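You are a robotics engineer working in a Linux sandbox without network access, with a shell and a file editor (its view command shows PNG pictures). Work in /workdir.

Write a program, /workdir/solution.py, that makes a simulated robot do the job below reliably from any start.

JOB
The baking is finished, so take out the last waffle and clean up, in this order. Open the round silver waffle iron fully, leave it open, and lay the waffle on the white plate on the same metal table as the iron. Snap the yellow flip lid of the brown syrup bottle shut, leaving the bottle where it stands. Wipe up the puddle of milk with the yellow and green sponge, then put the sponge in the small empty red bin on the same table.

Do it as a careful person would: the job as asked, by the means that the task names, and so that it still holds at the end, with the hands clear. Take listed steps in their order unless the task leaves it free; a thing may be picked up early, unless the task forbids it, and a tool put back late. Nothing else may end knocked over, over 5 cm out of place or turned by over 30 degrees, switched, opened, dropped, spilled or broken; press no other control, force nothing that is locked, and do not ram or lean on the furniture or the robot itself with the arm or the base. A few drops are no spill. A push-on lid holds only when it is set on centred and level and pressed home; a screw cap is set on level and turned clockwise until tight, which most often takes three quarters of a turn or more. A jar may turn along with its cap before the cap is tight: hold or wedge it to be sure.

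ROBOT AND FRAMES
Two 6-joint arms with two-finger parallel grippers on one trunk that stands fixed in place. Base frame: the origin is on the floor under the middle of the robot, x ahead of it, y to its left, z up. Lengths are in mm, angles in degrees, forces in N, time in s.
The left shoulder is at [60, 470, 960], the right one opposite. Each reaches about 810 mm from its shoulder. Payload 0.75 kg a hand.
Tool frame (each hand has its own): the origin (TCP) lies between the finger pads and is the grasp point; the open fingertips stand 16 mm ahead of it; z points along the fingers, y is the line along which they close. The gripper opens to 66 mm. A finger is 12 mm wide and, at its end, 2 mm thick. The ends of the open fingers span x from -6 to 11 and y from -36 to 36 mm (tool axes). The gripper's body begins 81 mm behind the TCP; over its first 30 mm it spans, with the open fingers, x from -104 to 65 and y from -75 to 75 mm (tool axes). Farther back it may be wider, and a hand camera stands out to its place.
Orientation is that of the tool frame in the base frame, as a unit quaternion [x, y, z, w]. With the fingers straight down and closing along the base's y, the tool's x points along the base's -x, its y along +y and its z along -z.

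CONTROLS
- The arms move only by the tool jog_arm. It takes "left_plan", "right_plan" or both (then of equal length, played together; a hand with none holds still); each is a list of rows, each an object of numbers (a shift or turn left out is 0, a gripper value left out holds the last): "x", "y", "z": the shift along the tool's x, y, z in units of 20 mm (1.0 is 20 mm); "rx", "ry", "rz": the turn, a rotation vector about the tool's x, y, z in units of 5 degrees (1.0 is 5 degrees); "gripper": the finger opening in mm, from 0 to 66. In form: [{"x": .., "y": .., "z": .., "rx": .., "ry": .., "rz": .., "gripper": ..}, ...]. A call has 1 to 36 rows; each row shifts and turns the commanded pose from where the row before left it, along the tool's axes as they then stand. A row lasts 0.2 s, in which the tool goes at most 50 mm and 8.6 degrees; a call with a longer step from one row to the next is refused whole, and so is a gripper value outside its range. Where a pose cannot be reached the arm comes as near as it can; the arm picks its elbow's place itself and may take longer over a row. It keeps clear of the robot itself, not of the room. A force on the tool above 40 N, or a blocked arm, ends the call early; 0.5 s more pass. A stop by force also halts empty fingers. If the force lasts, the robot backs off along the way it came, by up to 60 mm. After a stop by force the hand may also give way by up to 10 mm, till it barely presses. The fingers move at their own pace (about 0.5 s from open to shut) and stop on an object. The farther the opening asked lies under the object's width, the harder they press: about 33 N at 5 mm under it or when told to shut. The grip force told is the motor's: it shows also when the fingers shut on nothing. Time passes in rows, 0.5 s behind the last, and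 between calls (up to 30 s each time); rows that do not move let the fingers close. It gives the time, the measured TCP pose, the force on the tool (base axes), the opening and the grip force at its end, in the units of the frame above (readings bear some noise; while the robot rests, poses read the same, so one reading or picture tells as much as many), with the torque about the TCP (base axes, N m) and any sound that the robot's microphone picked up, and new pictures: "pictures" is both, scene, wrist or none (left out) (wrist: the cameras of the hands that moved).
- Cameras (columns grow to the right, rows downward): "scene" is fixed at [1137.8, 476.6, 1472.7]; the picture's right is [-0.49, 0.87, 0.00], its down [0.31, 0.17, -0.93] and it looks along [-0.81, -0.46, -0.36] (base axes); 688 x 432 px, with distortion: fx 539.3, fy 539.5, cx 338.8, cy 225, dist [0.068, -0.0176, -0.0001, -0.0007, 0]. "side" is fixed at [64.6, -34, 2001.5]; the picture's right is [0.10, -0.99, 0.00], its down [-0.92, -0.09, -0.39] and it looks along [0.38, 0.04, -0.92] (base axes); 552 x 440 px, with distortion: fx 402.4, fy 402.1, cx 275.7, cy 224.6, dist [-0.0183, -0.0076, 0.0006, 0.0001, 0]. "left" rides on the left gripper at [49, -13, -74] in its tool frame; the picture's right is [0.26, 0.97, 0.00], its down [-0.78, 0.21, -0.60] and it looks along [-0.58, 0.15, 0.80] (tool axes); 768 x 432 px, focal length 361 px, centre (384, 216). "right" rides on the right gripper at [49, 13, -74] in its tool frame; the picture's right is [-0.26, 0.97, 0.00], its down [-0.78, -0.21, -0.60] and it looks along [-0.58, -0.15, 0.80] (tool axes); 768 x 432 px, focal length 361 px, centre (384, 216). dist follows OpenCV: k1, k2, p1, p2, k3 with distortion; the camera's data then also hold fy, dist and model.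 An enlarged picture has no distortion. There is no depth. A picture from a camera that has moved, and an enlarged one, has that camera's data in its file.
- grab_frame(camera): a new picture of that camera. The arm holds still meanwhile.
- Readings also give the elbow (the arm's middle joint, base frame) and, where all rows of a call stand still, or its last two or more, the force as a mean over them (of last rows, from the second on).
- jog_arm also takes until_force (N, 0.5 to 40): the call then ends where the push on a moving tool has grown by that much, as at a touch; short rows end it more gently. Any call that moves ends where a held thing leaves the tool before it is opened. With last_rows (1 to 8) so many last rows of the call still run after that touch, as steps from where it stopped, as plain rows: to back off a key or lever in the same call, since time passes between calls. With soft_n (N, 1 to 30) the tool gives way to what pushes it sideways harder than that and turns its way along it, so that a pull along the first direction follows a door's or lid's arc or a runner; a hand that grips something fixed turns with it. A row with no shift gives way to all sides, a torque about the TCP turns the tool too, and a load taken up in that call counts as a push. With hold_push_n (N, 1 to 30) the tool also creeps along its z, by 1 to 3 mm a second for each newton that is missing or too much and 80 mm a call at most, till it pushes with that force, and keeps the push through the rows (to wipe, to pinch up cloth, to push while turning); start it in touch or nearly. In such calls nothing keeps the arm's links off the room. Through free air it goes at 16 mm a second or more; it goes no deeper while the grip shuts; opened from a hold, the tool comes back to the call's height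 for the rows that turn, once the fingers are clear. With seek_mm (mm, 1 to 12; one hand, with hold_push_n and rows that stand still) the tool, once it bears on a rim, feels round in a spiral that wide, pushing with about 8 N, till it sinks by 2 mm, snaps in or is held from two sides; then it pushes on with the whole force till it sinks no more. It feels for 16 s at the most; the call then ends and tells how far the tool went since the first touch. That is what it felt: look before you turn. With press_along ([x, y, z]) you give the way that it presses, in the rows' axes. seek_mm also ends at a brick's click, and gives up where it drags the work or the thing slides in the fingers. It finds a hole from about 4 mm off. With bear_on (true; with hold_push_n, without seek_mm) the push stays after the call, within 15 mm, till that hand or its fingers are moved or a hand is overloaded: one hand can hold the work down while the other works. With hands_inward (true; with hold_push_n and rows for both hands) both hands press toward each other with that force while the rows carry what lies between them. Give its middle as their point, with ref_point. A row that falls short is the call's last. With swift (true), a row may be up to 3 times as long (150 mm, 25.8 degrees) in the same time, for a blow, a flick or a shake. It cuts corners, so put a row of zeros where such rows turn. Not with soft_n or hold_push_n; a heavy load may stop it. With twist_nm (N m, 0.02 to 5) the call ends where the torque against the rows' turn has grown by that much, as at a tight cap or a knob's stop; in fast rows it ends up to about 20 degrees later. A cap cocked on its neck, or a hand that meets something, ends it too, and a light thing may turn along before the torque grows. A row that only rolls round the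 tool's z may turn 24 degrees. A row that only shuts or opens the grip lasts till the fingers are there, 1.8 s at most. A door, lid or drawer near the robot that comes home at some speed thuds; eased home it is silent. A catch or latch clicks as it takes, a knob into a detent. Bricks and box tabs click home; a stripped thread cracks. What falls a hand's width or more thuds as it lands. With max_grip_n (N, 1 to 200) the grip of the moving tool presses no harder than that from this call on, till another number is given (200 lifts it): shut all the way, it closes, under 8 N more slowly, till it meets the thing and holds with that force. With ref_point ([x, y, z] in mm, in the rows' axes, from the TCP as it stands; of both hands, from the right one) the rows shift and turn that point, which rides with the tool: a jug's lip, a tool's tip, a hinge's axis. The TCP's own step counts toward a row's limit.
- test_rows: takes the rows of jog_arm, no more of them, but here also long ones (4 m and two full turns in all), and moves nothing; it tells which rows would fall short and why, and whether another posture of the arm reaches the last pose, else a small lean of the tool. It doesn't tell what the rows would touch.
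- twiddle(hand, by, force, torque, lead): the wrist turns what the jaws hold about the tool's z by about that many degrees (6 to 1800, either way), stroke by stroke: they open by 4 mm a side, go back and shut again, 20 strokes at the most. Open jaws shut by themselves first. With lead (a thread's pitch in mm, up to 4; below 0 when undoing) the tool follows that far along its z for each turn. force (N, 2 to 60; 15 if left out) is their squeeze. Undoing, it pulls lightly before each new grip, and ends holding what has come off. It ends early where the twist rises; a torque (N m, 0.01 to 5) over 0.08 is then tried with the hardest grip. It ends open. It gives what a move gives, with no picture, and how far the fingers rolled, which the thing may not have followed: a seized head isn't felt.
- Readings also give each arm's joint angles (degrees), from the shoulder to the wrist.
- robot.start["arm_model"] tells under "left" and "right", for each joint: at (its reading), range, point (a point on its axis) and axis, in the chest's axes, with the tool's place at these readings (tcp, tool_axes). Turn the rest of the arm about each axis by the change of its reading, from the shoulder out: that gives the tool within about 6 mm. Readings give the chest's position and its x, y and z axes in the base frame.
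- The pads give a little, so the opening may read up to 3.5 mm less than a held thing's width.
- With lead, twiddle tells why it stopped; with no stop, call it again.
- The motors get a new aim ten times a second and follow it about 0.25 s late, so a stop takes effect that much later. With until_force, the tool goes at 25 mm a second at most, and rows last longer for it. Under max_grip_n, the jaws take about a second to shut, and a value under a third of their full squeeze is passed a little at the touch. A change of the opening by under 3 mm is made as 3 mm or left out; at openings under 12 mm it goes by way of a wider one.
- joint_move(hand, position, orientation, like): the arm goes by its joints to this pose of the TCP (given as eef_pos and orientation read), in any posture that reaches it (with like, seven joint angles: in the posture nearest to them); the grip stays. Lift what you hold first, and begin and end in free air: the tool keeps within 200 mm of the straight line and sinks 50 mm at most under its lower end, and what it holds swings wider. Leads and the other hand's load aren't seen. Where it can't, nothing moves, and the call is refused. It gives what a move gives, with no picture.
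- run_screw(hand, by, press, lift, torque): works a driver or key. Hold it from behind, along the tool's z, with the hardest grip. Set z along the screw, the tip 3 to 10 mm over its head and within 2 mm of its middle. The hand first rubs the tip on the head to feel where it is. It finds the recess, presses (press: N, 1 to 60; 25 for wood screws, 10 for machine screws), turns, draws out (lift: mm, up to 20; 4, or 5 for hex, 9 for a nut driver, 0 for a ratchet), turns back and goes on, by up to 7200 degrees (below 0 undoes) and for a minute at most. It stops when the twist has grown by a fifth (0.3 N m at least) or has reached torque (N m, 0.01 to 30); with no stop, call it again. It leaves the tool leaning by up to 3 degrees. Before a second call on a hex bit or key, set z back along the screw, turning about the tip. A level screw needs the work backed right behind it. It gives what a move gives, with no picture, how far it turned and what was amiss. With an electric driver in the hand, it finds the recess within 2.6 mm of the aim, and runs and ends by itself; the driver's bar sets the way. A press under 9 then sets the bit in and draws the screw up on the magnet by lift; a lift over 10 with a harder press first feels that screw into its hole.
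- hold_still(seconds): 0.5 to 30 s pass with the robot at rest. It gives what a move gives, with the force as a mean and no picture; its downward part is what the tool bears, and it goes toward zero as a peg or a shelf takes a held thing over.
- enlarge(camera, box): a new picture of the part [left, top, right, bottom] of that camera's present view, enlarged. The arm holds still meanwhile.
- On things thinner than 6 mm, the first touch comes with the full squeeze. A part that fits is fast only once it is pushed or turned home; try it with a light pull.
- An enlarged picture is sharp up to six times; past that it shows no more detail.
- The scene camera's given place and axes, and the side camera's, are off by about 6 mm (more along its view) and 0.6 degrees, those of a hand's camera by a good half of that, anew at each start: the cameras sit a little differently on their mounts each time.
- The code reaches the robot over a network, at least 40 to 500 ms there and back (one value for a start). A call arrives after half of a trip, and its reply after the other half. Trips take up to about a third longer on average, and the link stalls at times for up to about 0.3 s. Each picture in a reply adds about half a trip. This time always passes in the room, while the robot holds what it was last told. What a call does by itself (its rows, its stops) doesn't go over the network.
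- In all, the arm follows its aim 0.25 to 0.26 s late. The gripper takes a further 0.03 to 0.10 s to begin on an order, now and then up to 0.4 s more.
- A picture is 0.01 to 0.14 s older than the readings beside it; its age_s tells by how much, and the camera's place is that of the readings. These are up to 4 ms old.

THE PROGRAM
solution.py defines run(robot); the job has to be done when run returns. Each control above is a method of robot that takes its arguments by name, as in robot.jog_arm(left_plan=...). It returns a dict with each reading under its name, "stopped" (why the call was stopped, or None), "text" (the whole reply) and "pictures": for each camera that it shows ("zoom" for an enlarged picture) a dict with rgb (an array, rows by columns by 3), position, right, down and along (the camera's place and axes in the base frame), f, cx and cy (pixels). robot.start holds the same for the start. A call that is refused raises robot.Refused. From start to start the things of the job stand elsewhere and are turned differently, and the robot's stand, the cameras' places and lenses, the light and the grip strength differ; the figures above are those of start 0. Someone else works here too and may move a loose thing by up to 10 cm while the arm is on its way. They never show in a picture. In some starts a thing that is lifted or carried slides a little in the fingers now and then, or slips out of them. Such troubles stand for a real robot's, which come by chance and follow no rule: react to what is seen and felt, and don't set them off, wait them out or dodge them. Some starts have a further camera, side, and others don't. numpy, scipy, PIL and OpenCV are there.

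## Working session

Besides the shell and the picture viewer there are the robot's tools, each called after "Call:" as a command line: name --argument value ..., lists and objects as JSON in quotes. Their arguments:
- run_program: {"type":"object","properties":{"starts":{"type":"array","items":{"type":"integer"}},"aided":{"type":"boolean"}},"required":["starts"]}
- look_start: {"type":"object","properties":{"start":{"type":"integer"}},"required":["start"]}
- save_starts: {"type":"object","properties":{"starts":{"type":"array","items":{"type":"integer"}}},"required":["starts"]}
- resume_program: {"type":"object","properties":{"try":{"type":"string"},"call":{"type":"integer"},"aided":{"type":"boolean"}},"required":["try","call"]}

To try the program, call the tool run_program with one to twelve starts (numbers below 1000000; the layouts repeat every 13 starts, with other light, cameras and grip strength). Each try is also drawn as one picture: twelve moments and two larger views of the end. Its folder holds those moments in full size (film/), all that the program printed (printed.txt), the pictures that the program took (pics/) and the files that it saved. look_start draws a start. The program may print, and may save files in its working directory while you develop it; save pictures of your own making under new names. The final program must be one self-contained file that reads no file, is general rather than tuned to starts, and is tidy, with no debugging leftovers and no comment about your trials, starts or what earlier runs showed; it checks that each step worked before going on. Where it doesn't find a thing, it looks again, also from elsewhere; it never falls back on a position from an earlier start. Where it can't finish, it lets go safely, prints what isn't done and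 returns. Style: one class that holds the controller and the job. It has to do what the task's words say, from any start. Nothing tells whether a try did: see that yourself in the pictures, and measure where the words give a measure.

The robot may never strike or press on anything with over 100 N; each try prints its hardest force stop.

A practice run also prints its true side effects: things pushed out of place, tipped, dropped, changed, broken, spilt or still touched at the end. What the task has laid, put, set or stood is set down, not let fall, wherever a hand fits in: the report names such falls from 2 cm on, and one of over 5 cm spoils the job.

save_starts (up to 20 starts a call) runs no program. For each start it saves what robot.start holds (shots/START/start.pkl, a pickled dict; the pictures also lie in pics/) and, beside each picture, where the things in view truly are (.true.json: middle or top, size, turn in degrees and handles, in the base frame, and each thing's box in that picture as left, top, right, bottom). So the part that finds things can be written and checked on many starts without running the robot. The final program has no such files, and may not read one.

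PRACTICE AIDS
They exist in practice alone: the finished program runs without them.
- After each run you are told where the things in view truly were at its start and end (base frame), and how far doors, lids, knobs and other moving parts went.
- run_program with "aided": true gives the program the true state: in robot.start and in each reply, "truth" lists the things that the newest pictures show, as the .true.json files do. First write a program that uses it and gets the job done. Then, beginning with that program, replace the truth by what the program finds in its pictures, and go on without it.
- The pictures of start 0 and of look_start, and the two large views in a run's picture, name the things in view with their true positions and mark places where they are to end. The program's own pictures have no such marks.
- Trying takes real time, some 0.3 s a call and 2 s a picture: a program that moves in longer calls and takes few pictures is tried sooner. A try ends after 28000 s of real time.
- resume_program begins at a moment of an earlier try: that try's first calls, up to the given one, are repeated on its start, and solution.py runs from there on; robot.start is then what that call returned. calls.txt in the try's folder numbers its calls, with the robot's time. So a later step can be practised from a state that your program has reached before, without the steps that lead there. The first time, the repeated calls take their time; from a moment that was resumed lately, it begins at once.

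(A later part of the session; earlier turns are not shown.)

```bash
cd /workdir; ls dev; wc -l dev/base.py dev/job.py dev/dbg.py dev/e13.py; cat dev/mk; cat dev/base.py
```

```text
ba.py
ba2.py
ba3.py
base.py
c1.py
c2.py
c3.py
c4.py
c5.py
c6.py
c7.py
dbg.py
e1.py
e10.py
e11.py
e12.py
e13.py
e2.py
e3.py
e4.py
e5.py
e6.py
e7.py
e8.py
e9.py
full.py
job.py
job_old.py
k1.py
k2.py
kin.py
lag.py
lag2.py
lag3.py
lib0.py
m.py
mk
mont.py
o.py
off.py
ov.py
rp.py
tab.py
vis.py
z.py
  644 dev/base.py
  385 dev/job.py
   29 dev/dbg.py
   31 dev/e13.py
 1089 total
#!/bin/sh
cd /workdir/dev; cat base.py job.py dbg.py ${1:-full}.py > ../solution.py; python3 -m py_compile ../solution.py
from contextlib import suppress
from functools import partial
from itertools import combinations
from types import SimpleNamespace

import cv2
import numpy as np
from scipy.optimize import least_squares
from scipy.spatial import ConvexHull, KDTree
from scipy.spatial.transform import Rotation

HANDS = ("left", "right")
JOINTS = [0, 1, 3, 4, 5, 6]
UP = np.array([0.0, 0.0, 1.0])
FINGER_CORNERS = np.array([[8.0, -33.5, 16.0], [8.0, 33.5, 16.0]])
CIRCLE = np.array([[np.cos(a), np.sin(a), 0.0] for a in np.radians(np.arange(0, 360, 5))])


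def turned(vector):
    """Rotation matrix of a rotation vector in degrees."""
    return cv2.Rodrigues(np.radians(np.asarray(vector, float)))[0]


def turn_of(matrix):
    """Rotation vector, in degrees, of a rotation matrix."""
    return Rotation.from_matrix(matrix).as_rotvec(degrees=True)


def heading(azimuth):
    """Level unit vector at an azimuth."""
    return np.array([np.cos(np.radians(azimuth)), np.sin(np.radians(azimuth)), 0.0])


def azimuth_of(vector):
    """Azimuth of a vector."""
    return np.degrees(np.arctan2(vector[1], vector[0]))


def along(yaw):
    """Of the two azimuths along a thing's length, the one that suits the right hand."""
    return (yaw + 60) % 180 - 60


def apart(one, other):
    """Level distance between two points."""
    return np.linalg.norm((one - other)[:2])


def fingertip(opening):
    """The tip, in the tool frame, of the finger on the tool's y side."""
    return np.array([2.0, opening / 2, 16.0])


def tool(azimuth, pitch, roll=0.0):
    """Tool axes with the fingers pointing at an azimuth, pitched below level and rolled."""
    return turned([0, 0, azimuth]) @ turned([0, 90 + pitch, 0]) @ turned([0, 0, roll])


def soften(residuals, scale):
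    """Residuals whose squares grow only slowly for outliers."""
    return np.sign(residuals) * scale * np.sqrt(np.log1p((residuals / scale) ** 2))


def disc(radius, bottom, top):
    """Points around a round slab."""
    return np.vstack([radius * CIRCLE[::2] + height * UP for height in (bottom, top)])


def block(length, width, corner, bottom, top):
    """Points around a block with rounded corners."""
    arc = (CIRCLE[::3] @ turned([0, 0, 7.5]))
    outline = corner * arc + np.sign(arc) * [length / 2 - corner, width / 2 - corner, 0]
    return np.vstack([outline + height * UP for height in (bottom, top)])


def round_patch(radius):
    """A round kernel on the grid of the work area."""
    return cv2.getStructuringElement(cv2.MORPH_ELLIPSE, (2 * int(radius / CELL) + 1,) * 2)


def flip_cap(angle):
    """The bottle's cap, with its hinge on the x side and its lid open by an angle."""
    hinge = np.array([19.0, 0.0, 167.0])
    lid = [disc(18.7, 166.2, 174.3), block(6, 14, 0.5, 168, 170) - [20, 0, 0]]
    return [disc(18.7, 151.2, 164.6)] + [hinge + (part - hinge) @ turned([0, angle, 0]).T for part in lid]


def tilted_sponge(height, roll, pitch):
    """The sponge with its middle at a height, rolled about its length and pitched."""
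    body = np.vstack([block(92.5, 62.5, 7, -14, 14), block(88.5, 58.5, 5, -16, 16)])
    return [height * UP + body @ (turned([0, pitch, 0]) @ turned([roll, 0, 0])).T]


CLEAR_HEIGHT = 1100
CELL = 2.0
GRID = np.stack(np.meshgrid(np.arange(160, 860, CELL), np.arange(-620, 620, CELL), 0.0), -1)[:, :, 0]
PLATE_RADIUS, PLATE_RIM = 99.5, 19.0
SPONGE = SimpleNamespace(name="sponge", colours=[(90, 165, 0.17, 30), (40, 90, 0.42, 50), (40, 90, 0.28, 215)], height=20, size=75, roughness=2.5,
                         shape=tilted_sponge, guesses=[[yaw, *lie, 1] for yaw in (20, 80, 140) for lie in ((16, 1), (31, 89))])
SPONGE_HOLD = tool(0, 65)
BIN = SimpleNamespace(name="bin", colours=[(-20, 12, 0.45, 35)], height=40, size=100, roughness=3.0,
                      shape=lambda: [np.vstack([block(144, 73, 2, 0, 1), block(148.5, 81, 2, 53, 54)])], guesses=[[10], [55], [100], [145]])
CAP = SimpleNamespace(name="bottle", colours=[(38, 62, 0.4, 70)], height=166, size=40, roughness=2.0,
                      shape=flip_cap, guesses=[[yaw, 70] for yaw in (30, 120, 210, 300)] + [[90, 5]])
WAFFLE = SimpleNamespace(name="waffle", colours=[(20, 41, 0.45, 75)], height=40, size=150, roughness=6.0,
                         shape=lambda top: [disc(83, top - 10, top - 3)], guesses=[[1, 50]])
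SURVEY = {
    "right": [(420, -400, 1150, 90, 90, 0), (330, -350, 1150, 55, 90, 0), (280, -340, 1150, 15, 90, 0),
              (200, -280, 1230, 35, 85, 0), (280, -220, 1150, 15, 90, 0), (280, -110, 1150, 15, 90, 0),
              (300, -130, 1130, -20, 90, 0), (280, -150, 1150, 30, 75, 30), (300, -160, 1150, 15, 75, -30),
              (340, -130, 1150, -5, 65, -70), (330, -130, 1140, -10, 45, -95), (300, -140, 1140, -10, 25, -110)],
    "left": [(280, 280, 1150, -15, 90, 0), (280, 110, 1150, -15, 90, 0), (300, 110, 1100, -55, 90, 0),
             (400, 160, 1080, -90, 90, 0), (300, 250, 1180, -60, 85, 0), (350, 160, 1100, -20, 65, 45),
             (280, 140, 1120, -5, 45, 85), (330, 60, 1100, -60, 75, -10), (340, 20, 1100, -75, 62, -50),
             (370, -20, 1100, -65, 52, -85), (380, 60, 1100, -80, 35, -95)]}
REST = {"right": (300, -420, 1160, 0, 90, 0), "left": (300, 380, 1160, 0, 90, 0)}


class Setback(Exception):
    """A step did not work out."""


class Base:
    def __init__(self, robot):
        self.robot = robot
        self.reading = dict(robot.start)
        self.model = robot.start["arm_model"]
        self.chest = np.array(robot.start["chest position"], float)
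        self.error = {hand: np.zeros(12) for hand in HANDS}
        self.shift = {hand: np.zeros(3) for hand in HANDS}
        self.lead, self.command, self.goal = {}, {}, {}
        self.held = dict.fromkeys(HANDS)
        self.sounds = ""
        self.table, self.iron, self.puddle, self.sponge, self.seen = None, None, None, None, {}
        self.mount, self.optics, self.fingers, self.white = {}, {}, {}, {}
        for hand in HANDS:
            self.lead[hand] = np.array([0, 0, -0.4, 0, 0, 0])
            self.adopt_pose(hand)
            picture = robot.start["pictures"][hand]
            position, axes = self.pose(hand)
            facing = np.transpose([picture["right"], picture["down"], picture["along"]])
            self.mount[hand] = axes.T @ (picture["position"] - position), axes.T @ facing
            self.optics[hand] = np.array([[picture["f"], 0, picture["cx"] - 0.5],
                                          [0, picture["f"], picture["cy"] - 0.5], [0, 0, 1]])

    # ---------------------------------------------------------------- kinematics

    def chain(self, hand, angles):
        """Tool position, tool axes and Jacobian (per degree) at six joint angles."""
        model = self.model[hand]
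        axes, origin, pivots, hinges = np.eye(3), self.chest, [], []
        for joint, angle in zip(JOINTS, angles):
            point, axis = np.array(model["point"][joint]), np.array(model["axis"][joint])
            pivots.append(origin + axes @ point)
            hinges.append(axes @ axis)
            axes = axes @ turned(axis * (angle - model["at"][joint]))
            origin = pivots[-1] - axes @ point
        position = origin + axes @ model["tcp"]
        jacobian = np.vstack([np.radians(np.cross(hinges, position - pivots)).T, np.transpose(hinges)])
        return position, axes @ Rotation.from_matrix(np.transpose(model["tool_axes"])).as_matrix(), jacobian

    def solve(self, hand, position, axes, angles):
        """Joint angles near the given ones at which the model has this pose."""
        for _ in range(25):
            at, facing, jacobian = self.chain(hand, angles)
            miss = np.r_[position - at, turn_of(axes @ facing.T)]
            if np.abs(miss).max() < 0.01:
                break
            step = np.linalg.solve(jacobian.T @ jacobian + 1e-3 * np.eye(6), jacobian.T @ miss)
            angles = angles + step * min(1.0, 15 / np.abs(step).max())
        return angles

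    def angles(self, hand):
        """Joint angles as read, freed of noise by the steadier pose reading."""
        axes = Rotation.from_quat(self.reading[hand + "_orientation"]).as_matrix()
        rough = np.array(self.reading[hand + "_joint angles"], float)[JOINTS]
        return self.solve(hand, np.array(self.reading[hand + "_eef_pos"], float), axes, rough)

    def pose(self, hand, angles=None):
        """Calibrated tool pose at these joint readings (the present ones if none are given)."""
        angles = self.angles(hand) if angles is None else angles
        position, axes, _ = self.chain(hand, angles + self.error[hand][:6])
        return position + self.shift[hand], axes

    def where(self, hand, point):
        """Where a point of the tool frame is now."""
        position, axes = self.pose(hand)
        return position + axes @ point

    def bearing(self, hand, point):
        """Azimuth of a point from a hand's shoulder."""
        return azimuth_of(point - self.chest - self.model[hand]["point"][0])

    def angles_for(self, hand, position, axes, near):
        """Joint readings at which the tool truly has this pose."""
        offsets = self.error[hand][:6]
        angles = self.solve(hand, position - self.shift[hand], axes, near + offsets) - offsets
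        low, high = np.array(self.model[hand]["range"])[JOINTS].T
        within = np.all((angles > low + [2, 2, 10, 2, 2, 2]) & (angles < high - 2))
        if not within or np.linalg.norm(self.pose(hand, angles)[0] - position) > 1:
            raise Setback(f"the {hand} hand cannot reach {np.round(position)}")
        return angles

    # -------------------------------------------------------------------- motion

    def adopt_pose(self, hand):
        """Take the measured pose as the one that was aimed at."""
        self.goal[hand] = self.angles(hand)
        self.command[hand] = self.chain(hand, self.goal[hand] + self.lead[hand])[:2]

    def drag(self, hand, angles, way):
        """How far each joint trails its command while it turns that way."""
        reach = np.linalg.norm((self.chain(hand, angles)[0] - self.chest - self.model[hand]["point"][0])[:2])
        return np.where(way > 0, [0.2, 0.2, 0.2, 0.6, 0.3, 0.2], [-0.3, -0.0046 * reach, -0.9, -0.35, -0.3, -0.3])

    def rows_to(self, hand, angles, opening=None):
        """Rows that take the command to these joint angles."""
        (start, facing), (position, axes, _) = self.command[hand], self.chain(hand, angles)
        turn = turn_of(facing.T @ axes)
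        count = int(max(np.linalg.norm(position - start) / 49, np.linalg.norm(turn) / 8.4)) + 1
        rows = []
        for i in range(count):
            shift = (facing @ turned(turn * i / count)).T @ (position - start)
            values = np.r_[shift / 20, turn / 5] / count
            rows.append(dict(zip(("x", "y", "z", "rx", "ry", "rz"), values.tolist())))
            if opening is not None:
                rows[-1]["gripper"] = float(opening)
        self.command[hand] = position, axes
        return rows

    def play(self, hand, rows, **options):
        """Play rows; False if they were cut short only because the grip slackened."""
        for first in range(0, len(rows), 36):
            reply = self.robot.jog_arm(**{hand + "_plan": rows[first:first + 36]}, **options)
            self.reading.update(reply)
            self.sounds += str(reply.get("heard", ""))
            if reply["stopped"] or "out of reach" in reply["text"]:
                print('STOP', (reply['stopped'] or 'reach')[:70], reply[hand+'_opening'], reply[hand+'_gripper_force'],reply.get('heard',''),reply['time'])
                self.lead[hand] = np.mean([self.drag(hand, self.angles(hand), way) for way in (1, -1)], 0)
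                self.adopt_pose(hand)
                if "left the tool" in reply["text"]:
                    return False
                raise Setback(f"the {hand} arm was stopped")
        return True

    def move(self, hand, way, step=35.0, turn=6.5, opening=None, free=True):
        """Go through poses on straight lines, with the command ahead by the joints' drag.

        A held thing is checked on the way. In free air, a tool that ends well off its goal is sent there again.
        """
        for _ in range(10):
            rows = []
            for angles in self.postures(hand, way, step, turn):
                change = angles - self.goal[hand]
                self.lead[hand] += (self.drag(hand, angles, change) - self.lead[hand]) * (1 - np.exp(-np.abs(change) / 0.3))
                self.goal[hand] = angles
                rows += self.rows_to(hand, angles + self.lead[hand], opening)
            arrived = self.play(hand, rows)
            self.check_hold(hand)
            if arrived:
                break
        else:
            raise Setback(f"the {hand} arm does not get on")
        if free and np.linalg.norm(self.pose(hand)[0] - way[-1][0]) > 9:
            print('  resync', hand, self.pose(hand)[0] - way[-1][0])
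            self.adopt_pose(hand)
            self.move(hand, way[-1:], step, turn, opening, free=False)

    def reach(self, hand, point, way, **options):
        """Move so that a point of the tool frame goes through the way's positions."""
        self.move(hand, [(position - axes @ point, axes) for position, axes in way], **options)

    def visit(self, hand, place):
        """Go to a place given as x, y, z, azimuth, pitch and roll."""
        self.move(hand, [(np.array(place[:3], float), tool(*place[3:]))])

    def rise(self, hand):
        """Go straight up until the hand is above the things on the table."""
        position, axes = self.pose(hand)
        if position[2] < CLEAR_HEIGHT - 20:
            above = np.r_[position[:2], CLEAR_HEIGHT]
            back = heading(self.bearing(hand, position))
            self.move(hand, [(position + 25 * UP, axes)], step=5, free=False)
            ways = [[(above - by * back, axes)] for by in (0, 40, 80, 120, 160)]
            self.move(hand, next(filter(partial(self.can_follow, hand), ways), ways[-1]), step=20)

    def park(self, hand):
        """Take a hand out of the way."""
        self.rise(hand)
        self.visit(hand, REST[hand])

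    def grasp(self, hand, name, opening, force):
        """Shut the fingers on a thing, to no less than an opening and with no more than a force."""
        self.held[hand] = SimpleNamespace(name=name, opening=opening, pose=self.pose(hand))
        self.play(hand, [{"gripper": opening}] * 2, max_grip_n=force)
        print('  grasp',name,self.reading[hand+'_opening'],self.reading[hand+'_gripper_force'])
< truncated lines 351-470 >
...iew in views], 0)[-2]
        dark = cv2.medianBlur(bright, 3) < 0.35 * np.median(bright)
        _, labels, stats, middles = cv2.connectedComponentsWithStats(np.uint8(dark))
        both = sorted(1 + np.argsort(stats[1:, 4])[-2:], key=lambda label: middles[label, 0])
        self.fingers[hand] = cv2.dilate(np.uint8(np.isin(labels, both)), np.ones((9, 9), np.uint8)) > 0
        for view in views:
            view.hidden = self.fingers[hand]
        corners = []
        for label, inward in zip(both, (0.6, -0.6)):
            pixels = np.argwhere(labels == label)[:, ::-1]
            corners.append(pixels[np.argmax(pixels @ [inward, -1])])
        return np.array(corners)

    def calibrate(self, hand, views):
        """Fit the joints' offsets and the camera's mount so that the views agree with each other."""
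        corners = self.finger_corners(hand, views)
        pairs = self.matched_features(views)
        expected = np.array([0.3, 0.3, 0.3, 3, 3, 3, 3, 3, 3, 0.2, 0.2, 0.2])

        def misfit(error, scale):
            self.error[hand] = error
            for view in views:
                self.placed(view)
            place, facing = self.lens(hand)
            tips = self.project(SimpleNamespace(eye=place, matrix=self.optics[hand] @ facing.T), FINGER_CORNERS)
            gaps = np.concatenate([self.gaps(*pair) for pair in pairs])
            return np.r_[soften(gaps, scale), soften((tips - corners).ravel(), 10.0), error / expected]

        for scale in (5.0, 2.0, 0.8):
            self.error[hand] = least_squares(misfit, self.error[hand], args=(scale,), max_nfev=12, x_scale=expected).x
        print(hand,self.error[hand],sum(len(p[2]) for p in pairs),np.median(np.abs(np.concatenate([self.gaps(*pair) for pair in pairs]))).round(2))
        upright = [view.angles for view in views if self.pose(hand, view.angles)[1][2, 2] < -0.9]
        self.shift[hand] += np.mean([self.chain(hand, at)[0] - self.pose(hand, at)[0] for at in upright], 0)
        for view in views:
            self.placed(view)
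        samples = np.concatenate([view.rgb[::4, ::4].reshape(-1, 3) for view in views]).astype(float)
        pale = samples[(samples.min(1) > 70) & (samples.max(1) < np.minimum(235, 1.5 * samples.min(1)))]
        self.white[hand] = np.median(pale / pale.mean(1, keepdims=True), 0)

    def colours(self, view, blur=0.8):
        """Smoothed and white-balanced red, green and blue of a view."""
        smooth = cv2.GaussianBlur(view.rgb.astype(np.float32), (0, 0), blur)
        return np.float32(smooth / self.white[view.hand] + 4).transpose(2, 0, 1)

    def lamp_spots(self, view, sign):
        """Middle and radius, in pixels, of small red (sign 1) or green (-1) spots on bright metal."""
        red, green, blue = self.colours(view)
        tint = sign * np.log(red / green)
        metal = (np.abs(np.log(red / blue)) < 0.3) & (np.abs(tint) < 0.12) & (green > 45) & ~view.hidden
        spots = []
        for outline in cv2.findContours(np.uint8((tint > 0.11) & (red + green > 70)), cv2.RETR_EXTERNAL, 1)[0]:
            area = cv2.contourArea(outline)
            if not 12 < area < 2500:
                continue
            middle, sizes, _ = cv2.fitEllipse(outline)
            radius = max(sizes) / 2
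            ring = np.int32(middle + (1.3 * radius + 2) * CIRCLE[:, :2])
            if min(sizes) > 0.8 * radius and area > 0.7 * np.prod(sizes) and np.all((ring >= 0) & (ring < metal.shape[::-1])):
                if metal[ring[:, 1], ring[:, 0]].mean() > 0.9:
                    spots.append((np.array(middle), radius))
        return spots

    def lamp_place(self, views, sign):
        """The point at which the most views agree on a lamp of that colour, or None."""
        sights = [(view, *spot) for view in views for spot in self.lamp_spots(view, sign)]

        def meeting(some):
            across = [np.eye(3) - np.outer(*[self.rays(view, pixel)] * 2) for view, pixel, _ in some]
            return np.linalg.lstsq(np.vstack(across), np.hstack([a @ s[0].eye for a, s in zip(across, some)]), rcond=None)[0]

        def agrees(point, view, pixel, radius):
            size = radius * (view.matrix[2] @ (point - view.eye)) / self.optics[view.hand][0, 0]
            return np.linalg.norm(self.project(view, point) - pixel) < 0.6 * radius and 4 < size < 10

        best = []
        for pair in combinations(sights, 2):
            if pair[0][0] is not pair[1][0]:
                point = meeting(pair)
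                best = max(best, [sight for sight in sights if agrees(point, *sight)], key=len)
        return meeting(best) if len(best) >= 3 else None

    def coloured(self, view, colours):
        """Mask of the pixels of some colours, each a range of hue with a least saturation and brightness."""
        hue, rich, value = cv2.split(cv2.cvtColor(cv2.merge(list(self.colours(view))), cv2.COLOR_RGB2HSV))
        masks = [((hue - low) % 360 < high - low) & (rich > saturation) & (value > brightness)
                 for low, high, saturation, brightness in colours]
        mask = cv2.morphologyEx(np.uint8(np.any(masks, 0)), cv2.MORPH_OPEN, np.ones((3, 3)))
        return cv2.morphologyEx(mask, cv2.MORPH_CLOSE, np.ones((5, 5)))

    def from_above(self, view, image, height):
        """An image laid over the grid of the work area at a height above the table, and where that is in view."""
        pixels = np.float32(self.project(view, GRID + (self.table + height) * UP))
        seen = cv2.remap(np.uint8(~view.hidden), pixels, None, cv2.INTER_NEAREST) > 0
        return cv2.remap(np.float32(image), pixels, None, cv2.INTER_LINEAR, borderMode=cv2.BORDER_REPLICATE), seen

    def likely_place(self, thing, views):
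        """The point at which the views best agree on a patch of a thing's colours."""
        votes = 0.0
        for view in views:
            hits, seen = self.from_above(view, self.coloured(view, thing.colours), thing.height)
            votes = votes + seen * (hits - 0.3)
        votes = cv2.GaussianBlur(np.float32(votes), (0, 0), thing.size / 4 / CELL)
        return GRID.reshape(-1, 3)[votes.argmax()] + (self.table + thing.height) * UP

    def outline(self, thing, view, middle):
        """Pixels on the free outline of the patches of a thing's colours around a point."""
        mask = self.coloured(view, thing.colours)
        near = self.project(view, middle + np.vstack([CIRCLE[::6] * thing.size * part for part in (0.2, 0.45)]))
        edges = [edge[:, 0] for edge in cv2.findContours(mask, cv2.RETR_EXTERNAL, cv2.CHAIN_APPROX_NONE)[0]
                 if len(edge) > 40 and any(cv2.pointPolygonTest(edge, tuple(p), True) > -12 for p in near)]
        edge = np.vstack(edges + [np.zeros((0, 2), int)])[::3]
        inside = np.all((edge > 1) & (edge < np.array(mask.shape[::-1]) - 2), 1)
        return edge[inside & ~view.hidden[edge[:, 1], edge[:, 0]]]

    def off_outline(self, view, parts, pixels):
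        """How far pixels lie outside the outline of a body made of convex parts, as a share of the depth."""
        sides = [ConvexHull(self.project(view, part), qhull_options="QJ").equations for part in parts]
        return np.min([(pixels @ side[:, :2].T + side[:, 2]).max(1) for side in sides], 0) / self.optics[view.hand][0, 0]

    def locate(self, thing, views, middle=None, guesses=None):
        """Fit a thing's shape to its outlines: its foot, its yaw and its further measures, or None."""
        middle = self.likely_place(thing, views) if middle is None else middle
        outlines = [(view, self.outline(thing, view, middle)) for view in views]
        outlines = [(view, edge) for view, edge in outlines if len(edge) > 10]
        if sum(len(edge) for _, edge in outlines) < 30:
            return None

        def misfit(state):
            foot, axes = np.r_[state[:2], self.table], turned([0, 0, state[2]])
            parts = [foot + part @ axes.T for part in thing.shape(*state[3:])]
            return np.concatenate([self.off_outline(view, parts, edge) * (view.matrix[2] @ (middle - view.eye))
                                   for view, edge in outlines])

        rough = [least_squares(misfit, np.r_[middle[:2], guess], loss="soft_l1", f_scale=2, diff_step=1e-4, max_nfev=15)
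                 for guess in guesses or thing.guesses]
        best = min(rough, key=lambda fit: fit.cost)
        best = least_squares(misfit, best.x, loss="cauchy", diff_step=1e-4, max_nfev=25)
        print('  ',thing.name,best.x,len(best.fun),np.mean(np.abs(best.fun) < thing.roughness).round(2),np.median(np.abs(best.fun)).round(2))
        if np.mean(np.abs(best.fun) < thing.roughness) < 0.55:
            return None
        return SimpleNamespace(foot=np.r_[best.x[:2], self.table], yaw=best.x[2], measures=best.x[3:])

    def plate_in(self, views):
        """The middle of the plate's foot, from the round edge of its rim, or None."""
        ring = np.zeros((2, 105, 105), np.float32)
        for angle in np.radians(np.arange(0, 360, 0.5)):
            column, row = np.rint(52 + PLATE_RADIUS / CELL * np.array([np.cos(angle), np.sin(angle)])).astype(int)
            ring[:, row, column] += np.array([np.cos(2 * angle), np.sin(2 * angle)]) / 720
        brim = np.float32(np.abs(np.hypot(*np.mgrid[-52:53, -52:53]) * CELL - PLATE_RADIUS + 8) < 4)
        score = 0.0
        for view in views:
            light, seen = self.from_above(view, self.colours(view).mean(0), PLATE_RIM)
            seen &= self.from_above(view, self.coloured(view, WAFFLE.colours), PLATE_RIM)[0] == 0
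            smooth = cv2.GaussianBlur(np.log(light), (0, 0), 0.8)
            down, across = np.gradient(smooth)
            slope = cv2.erode(np.uint8(seen), np.ones((5, 5))) * (across + 1j * down) ** 2 / (across ** 2 + down ** 2 + 1e-4)
            round_edge = cv2.filter2D(np.float32(slope.real), -1, ring[0]) + cv2.filter2D(np.float32(slope.imag), -1, ring[1])
            dark = np.float32(seen & (light < 0.55 * np.percentile(view.rgb, 95)))
            score = score + round_edge - cv2.filter2D(dark, -1, brim / brim.sum())
        best=GRID.reshape(-1, 3)[score.argmax()]
        print('   plate',best[:2],round(score.max()/len(views),2),round(score[np.linalg.norm(GRID-best,axis=2)>30].max()/len(views),2))
        return SimpleNamespace(foot=best + self.table * UP) if score.max() > 0.35 * len(views) ** 0.5 else None

    def relief(self, views):
        """Fine light and dark marks on the table's pale surface that the views agree on; NaN elsewhere."""
        layers = []
        for view in views:
            smooth = self.colours(view, 1.5)
            pale = (smooth.max(0) < 1.4 * smooth.min(0)) & (smooth.mean(0) > 0.3 * np.percentile(smooth, 95))
            pale = cv2.erode(cv2.morphologyEx(np.uint8(pale), cv2.MORPH_CLOSE, np.ones((9, 9))), np.ones((5, 5)))
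            light, seen = self.from_above(view, np.log(self.colours(view, 0.6).mean(0)), 0.5)
            seen &= self.from_above(view, pale, 0.5)[0] > 0.99
            around, weight = (cv2.GaussianBlur(np.float32(image), (0, 0), 3) for image in (light * seen, seen))
            layers.append(np.where(seen, light - around / (weight + 1e-6), np.nan))
        shared = np.isfinite(layers).sum(0) >= min(2, len(views))
        relief = np.full(shared.shape, np.nan, np.float32)
        relief[shared] = np.nanmedian(np.array(layers)[:, shared], 0)
        return relief

    def puddle_in(self, views):
        """Points of the outlined smooth patch that hides the table's slots, or None."""
        relief = self.relief(views)
        smooth = cv2.morphologyEx(np.uint8(relief > -0.035), cv2.MORPH_OPEN, round_patch(23))
        lined = cv2.dilate(np.uint8(relief < -0.025), round_patch(6))
        count, labels = cv2.connectedComponents(smooth)
        best, puddle = 0.65, None
        for patch in (labels == label for label in range(1, count)):
            points = GRID[patch] + self.table * UP
            outlined = lined[patch & (cv2.erode(np.uint8(patch), None) == 0)].mean()
            free = apart(points.mean(0), self.iron.foot) > 150 and apart(points.mean(0), self.model["right"]["point"][0]) < 540
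            if free: print('   patch',points.min(0)[:2],points.max(0)[:2],len(points)*4,outlined.round(2),free)
            if free and outlined > best and np.ptp(points, axis=0).max() < 150:
                best, puddle = outlined, points
        return puddle

    def milk_left_in(self, views):
        """Points, where the puddle was, at which two views show an edge that runs across the table's slots."""
        near = KDTree(self.puddle[:, :2]).query(GRID[..., :2], distance_upper_bound=11)[0] < 11
        edges = []
        for view in views:
            relief = self.relief([view])
            down, across = np.gradient(cv2.GaussianBlur(np.nan_to_num(relief), (0, 0), 1))
            slopes = ((across + 1j * down) * cv2.erode(np.uint8(np.isfinite(relief)), round_patch(8)))[near]
            edges.append((slopes * np.exp(-0.5j * np.angle(np.sum(slopes ** 2)))).imag)
        ranked = np.sort(edges, 0)
        print('   milk',near.sum(),((ranked!=0).sum(0)>1).mean().round(2),[int((np.maximum(ranked[-2], -ranked[1])>t).sum()) for t in (.006,.008,.01,.013,.016)])
        return GRID[near][np.maximum(ranked[-2], -ranked[1]) > 0.013] + self.table * UP

    def waffle_in(self, views):
        """The waffle's foot and the points of its top, each at the height at which the views agree on it, or None."""
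        patterns = []
        for view in views:
            light, mask = np.log(self.colours(view, 1.0)[1]), np.float32(self.coloured(view, WAFFLE.colours))
            around, weight = (cv2.GaussianBlur(image, (0, 0), 8) for image in (light * mask, mask))
            patterns.append(np.dstack([mask * (light - around / (weight + 1e-6)), mask]))
        heights, scores = np.arange(8, 84, 2), []
        for height in heights:
            layers = np.array([self.from_above(view, pattern, height)[0] for view, pattern in zip(views, patterns)])
            unlike, whole = (cv2.GaussianBlur(part, (0, 0), 3.5) for part in (layers[..., 0].var(0), (layers[..., 0] ** 2).mean(0)))
            scores.append(np.dstack([1 - (unlike + 3e-4) / (whole + 3e-4), layers[..., 1].min(0)]))
        best = np.array(scores)[..., 0].argmax(0)
        score, covered = np.take_along_axis(np.array(scores), best[None, ..., None], 0)[0].transpose(2, 0, 1)
        top = cv2.morphologyEx(np.uint8((score > 0.7) & (covered > 0.5)), cv2.MORPH_OPEN, round_patch(8))
        _, labels, stats, _ = cv2.connectedComponentsWithStats(top)
        self.dbg=heights[best]*top,score
        top = labels == 1 + np.argmax(np.r_[stats[1:, 4], 0])
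        points = GRID[top] + np.outer(self.table + heights[best[top]], UP)
        print('   waffletop',len(points)*4,points.mean(0))
        return SimpleNamespace(foot=np.r_[points.mean(0)[:2], self.table], top=points) if len(points) * CELL ** 2 > 7000 else None
```

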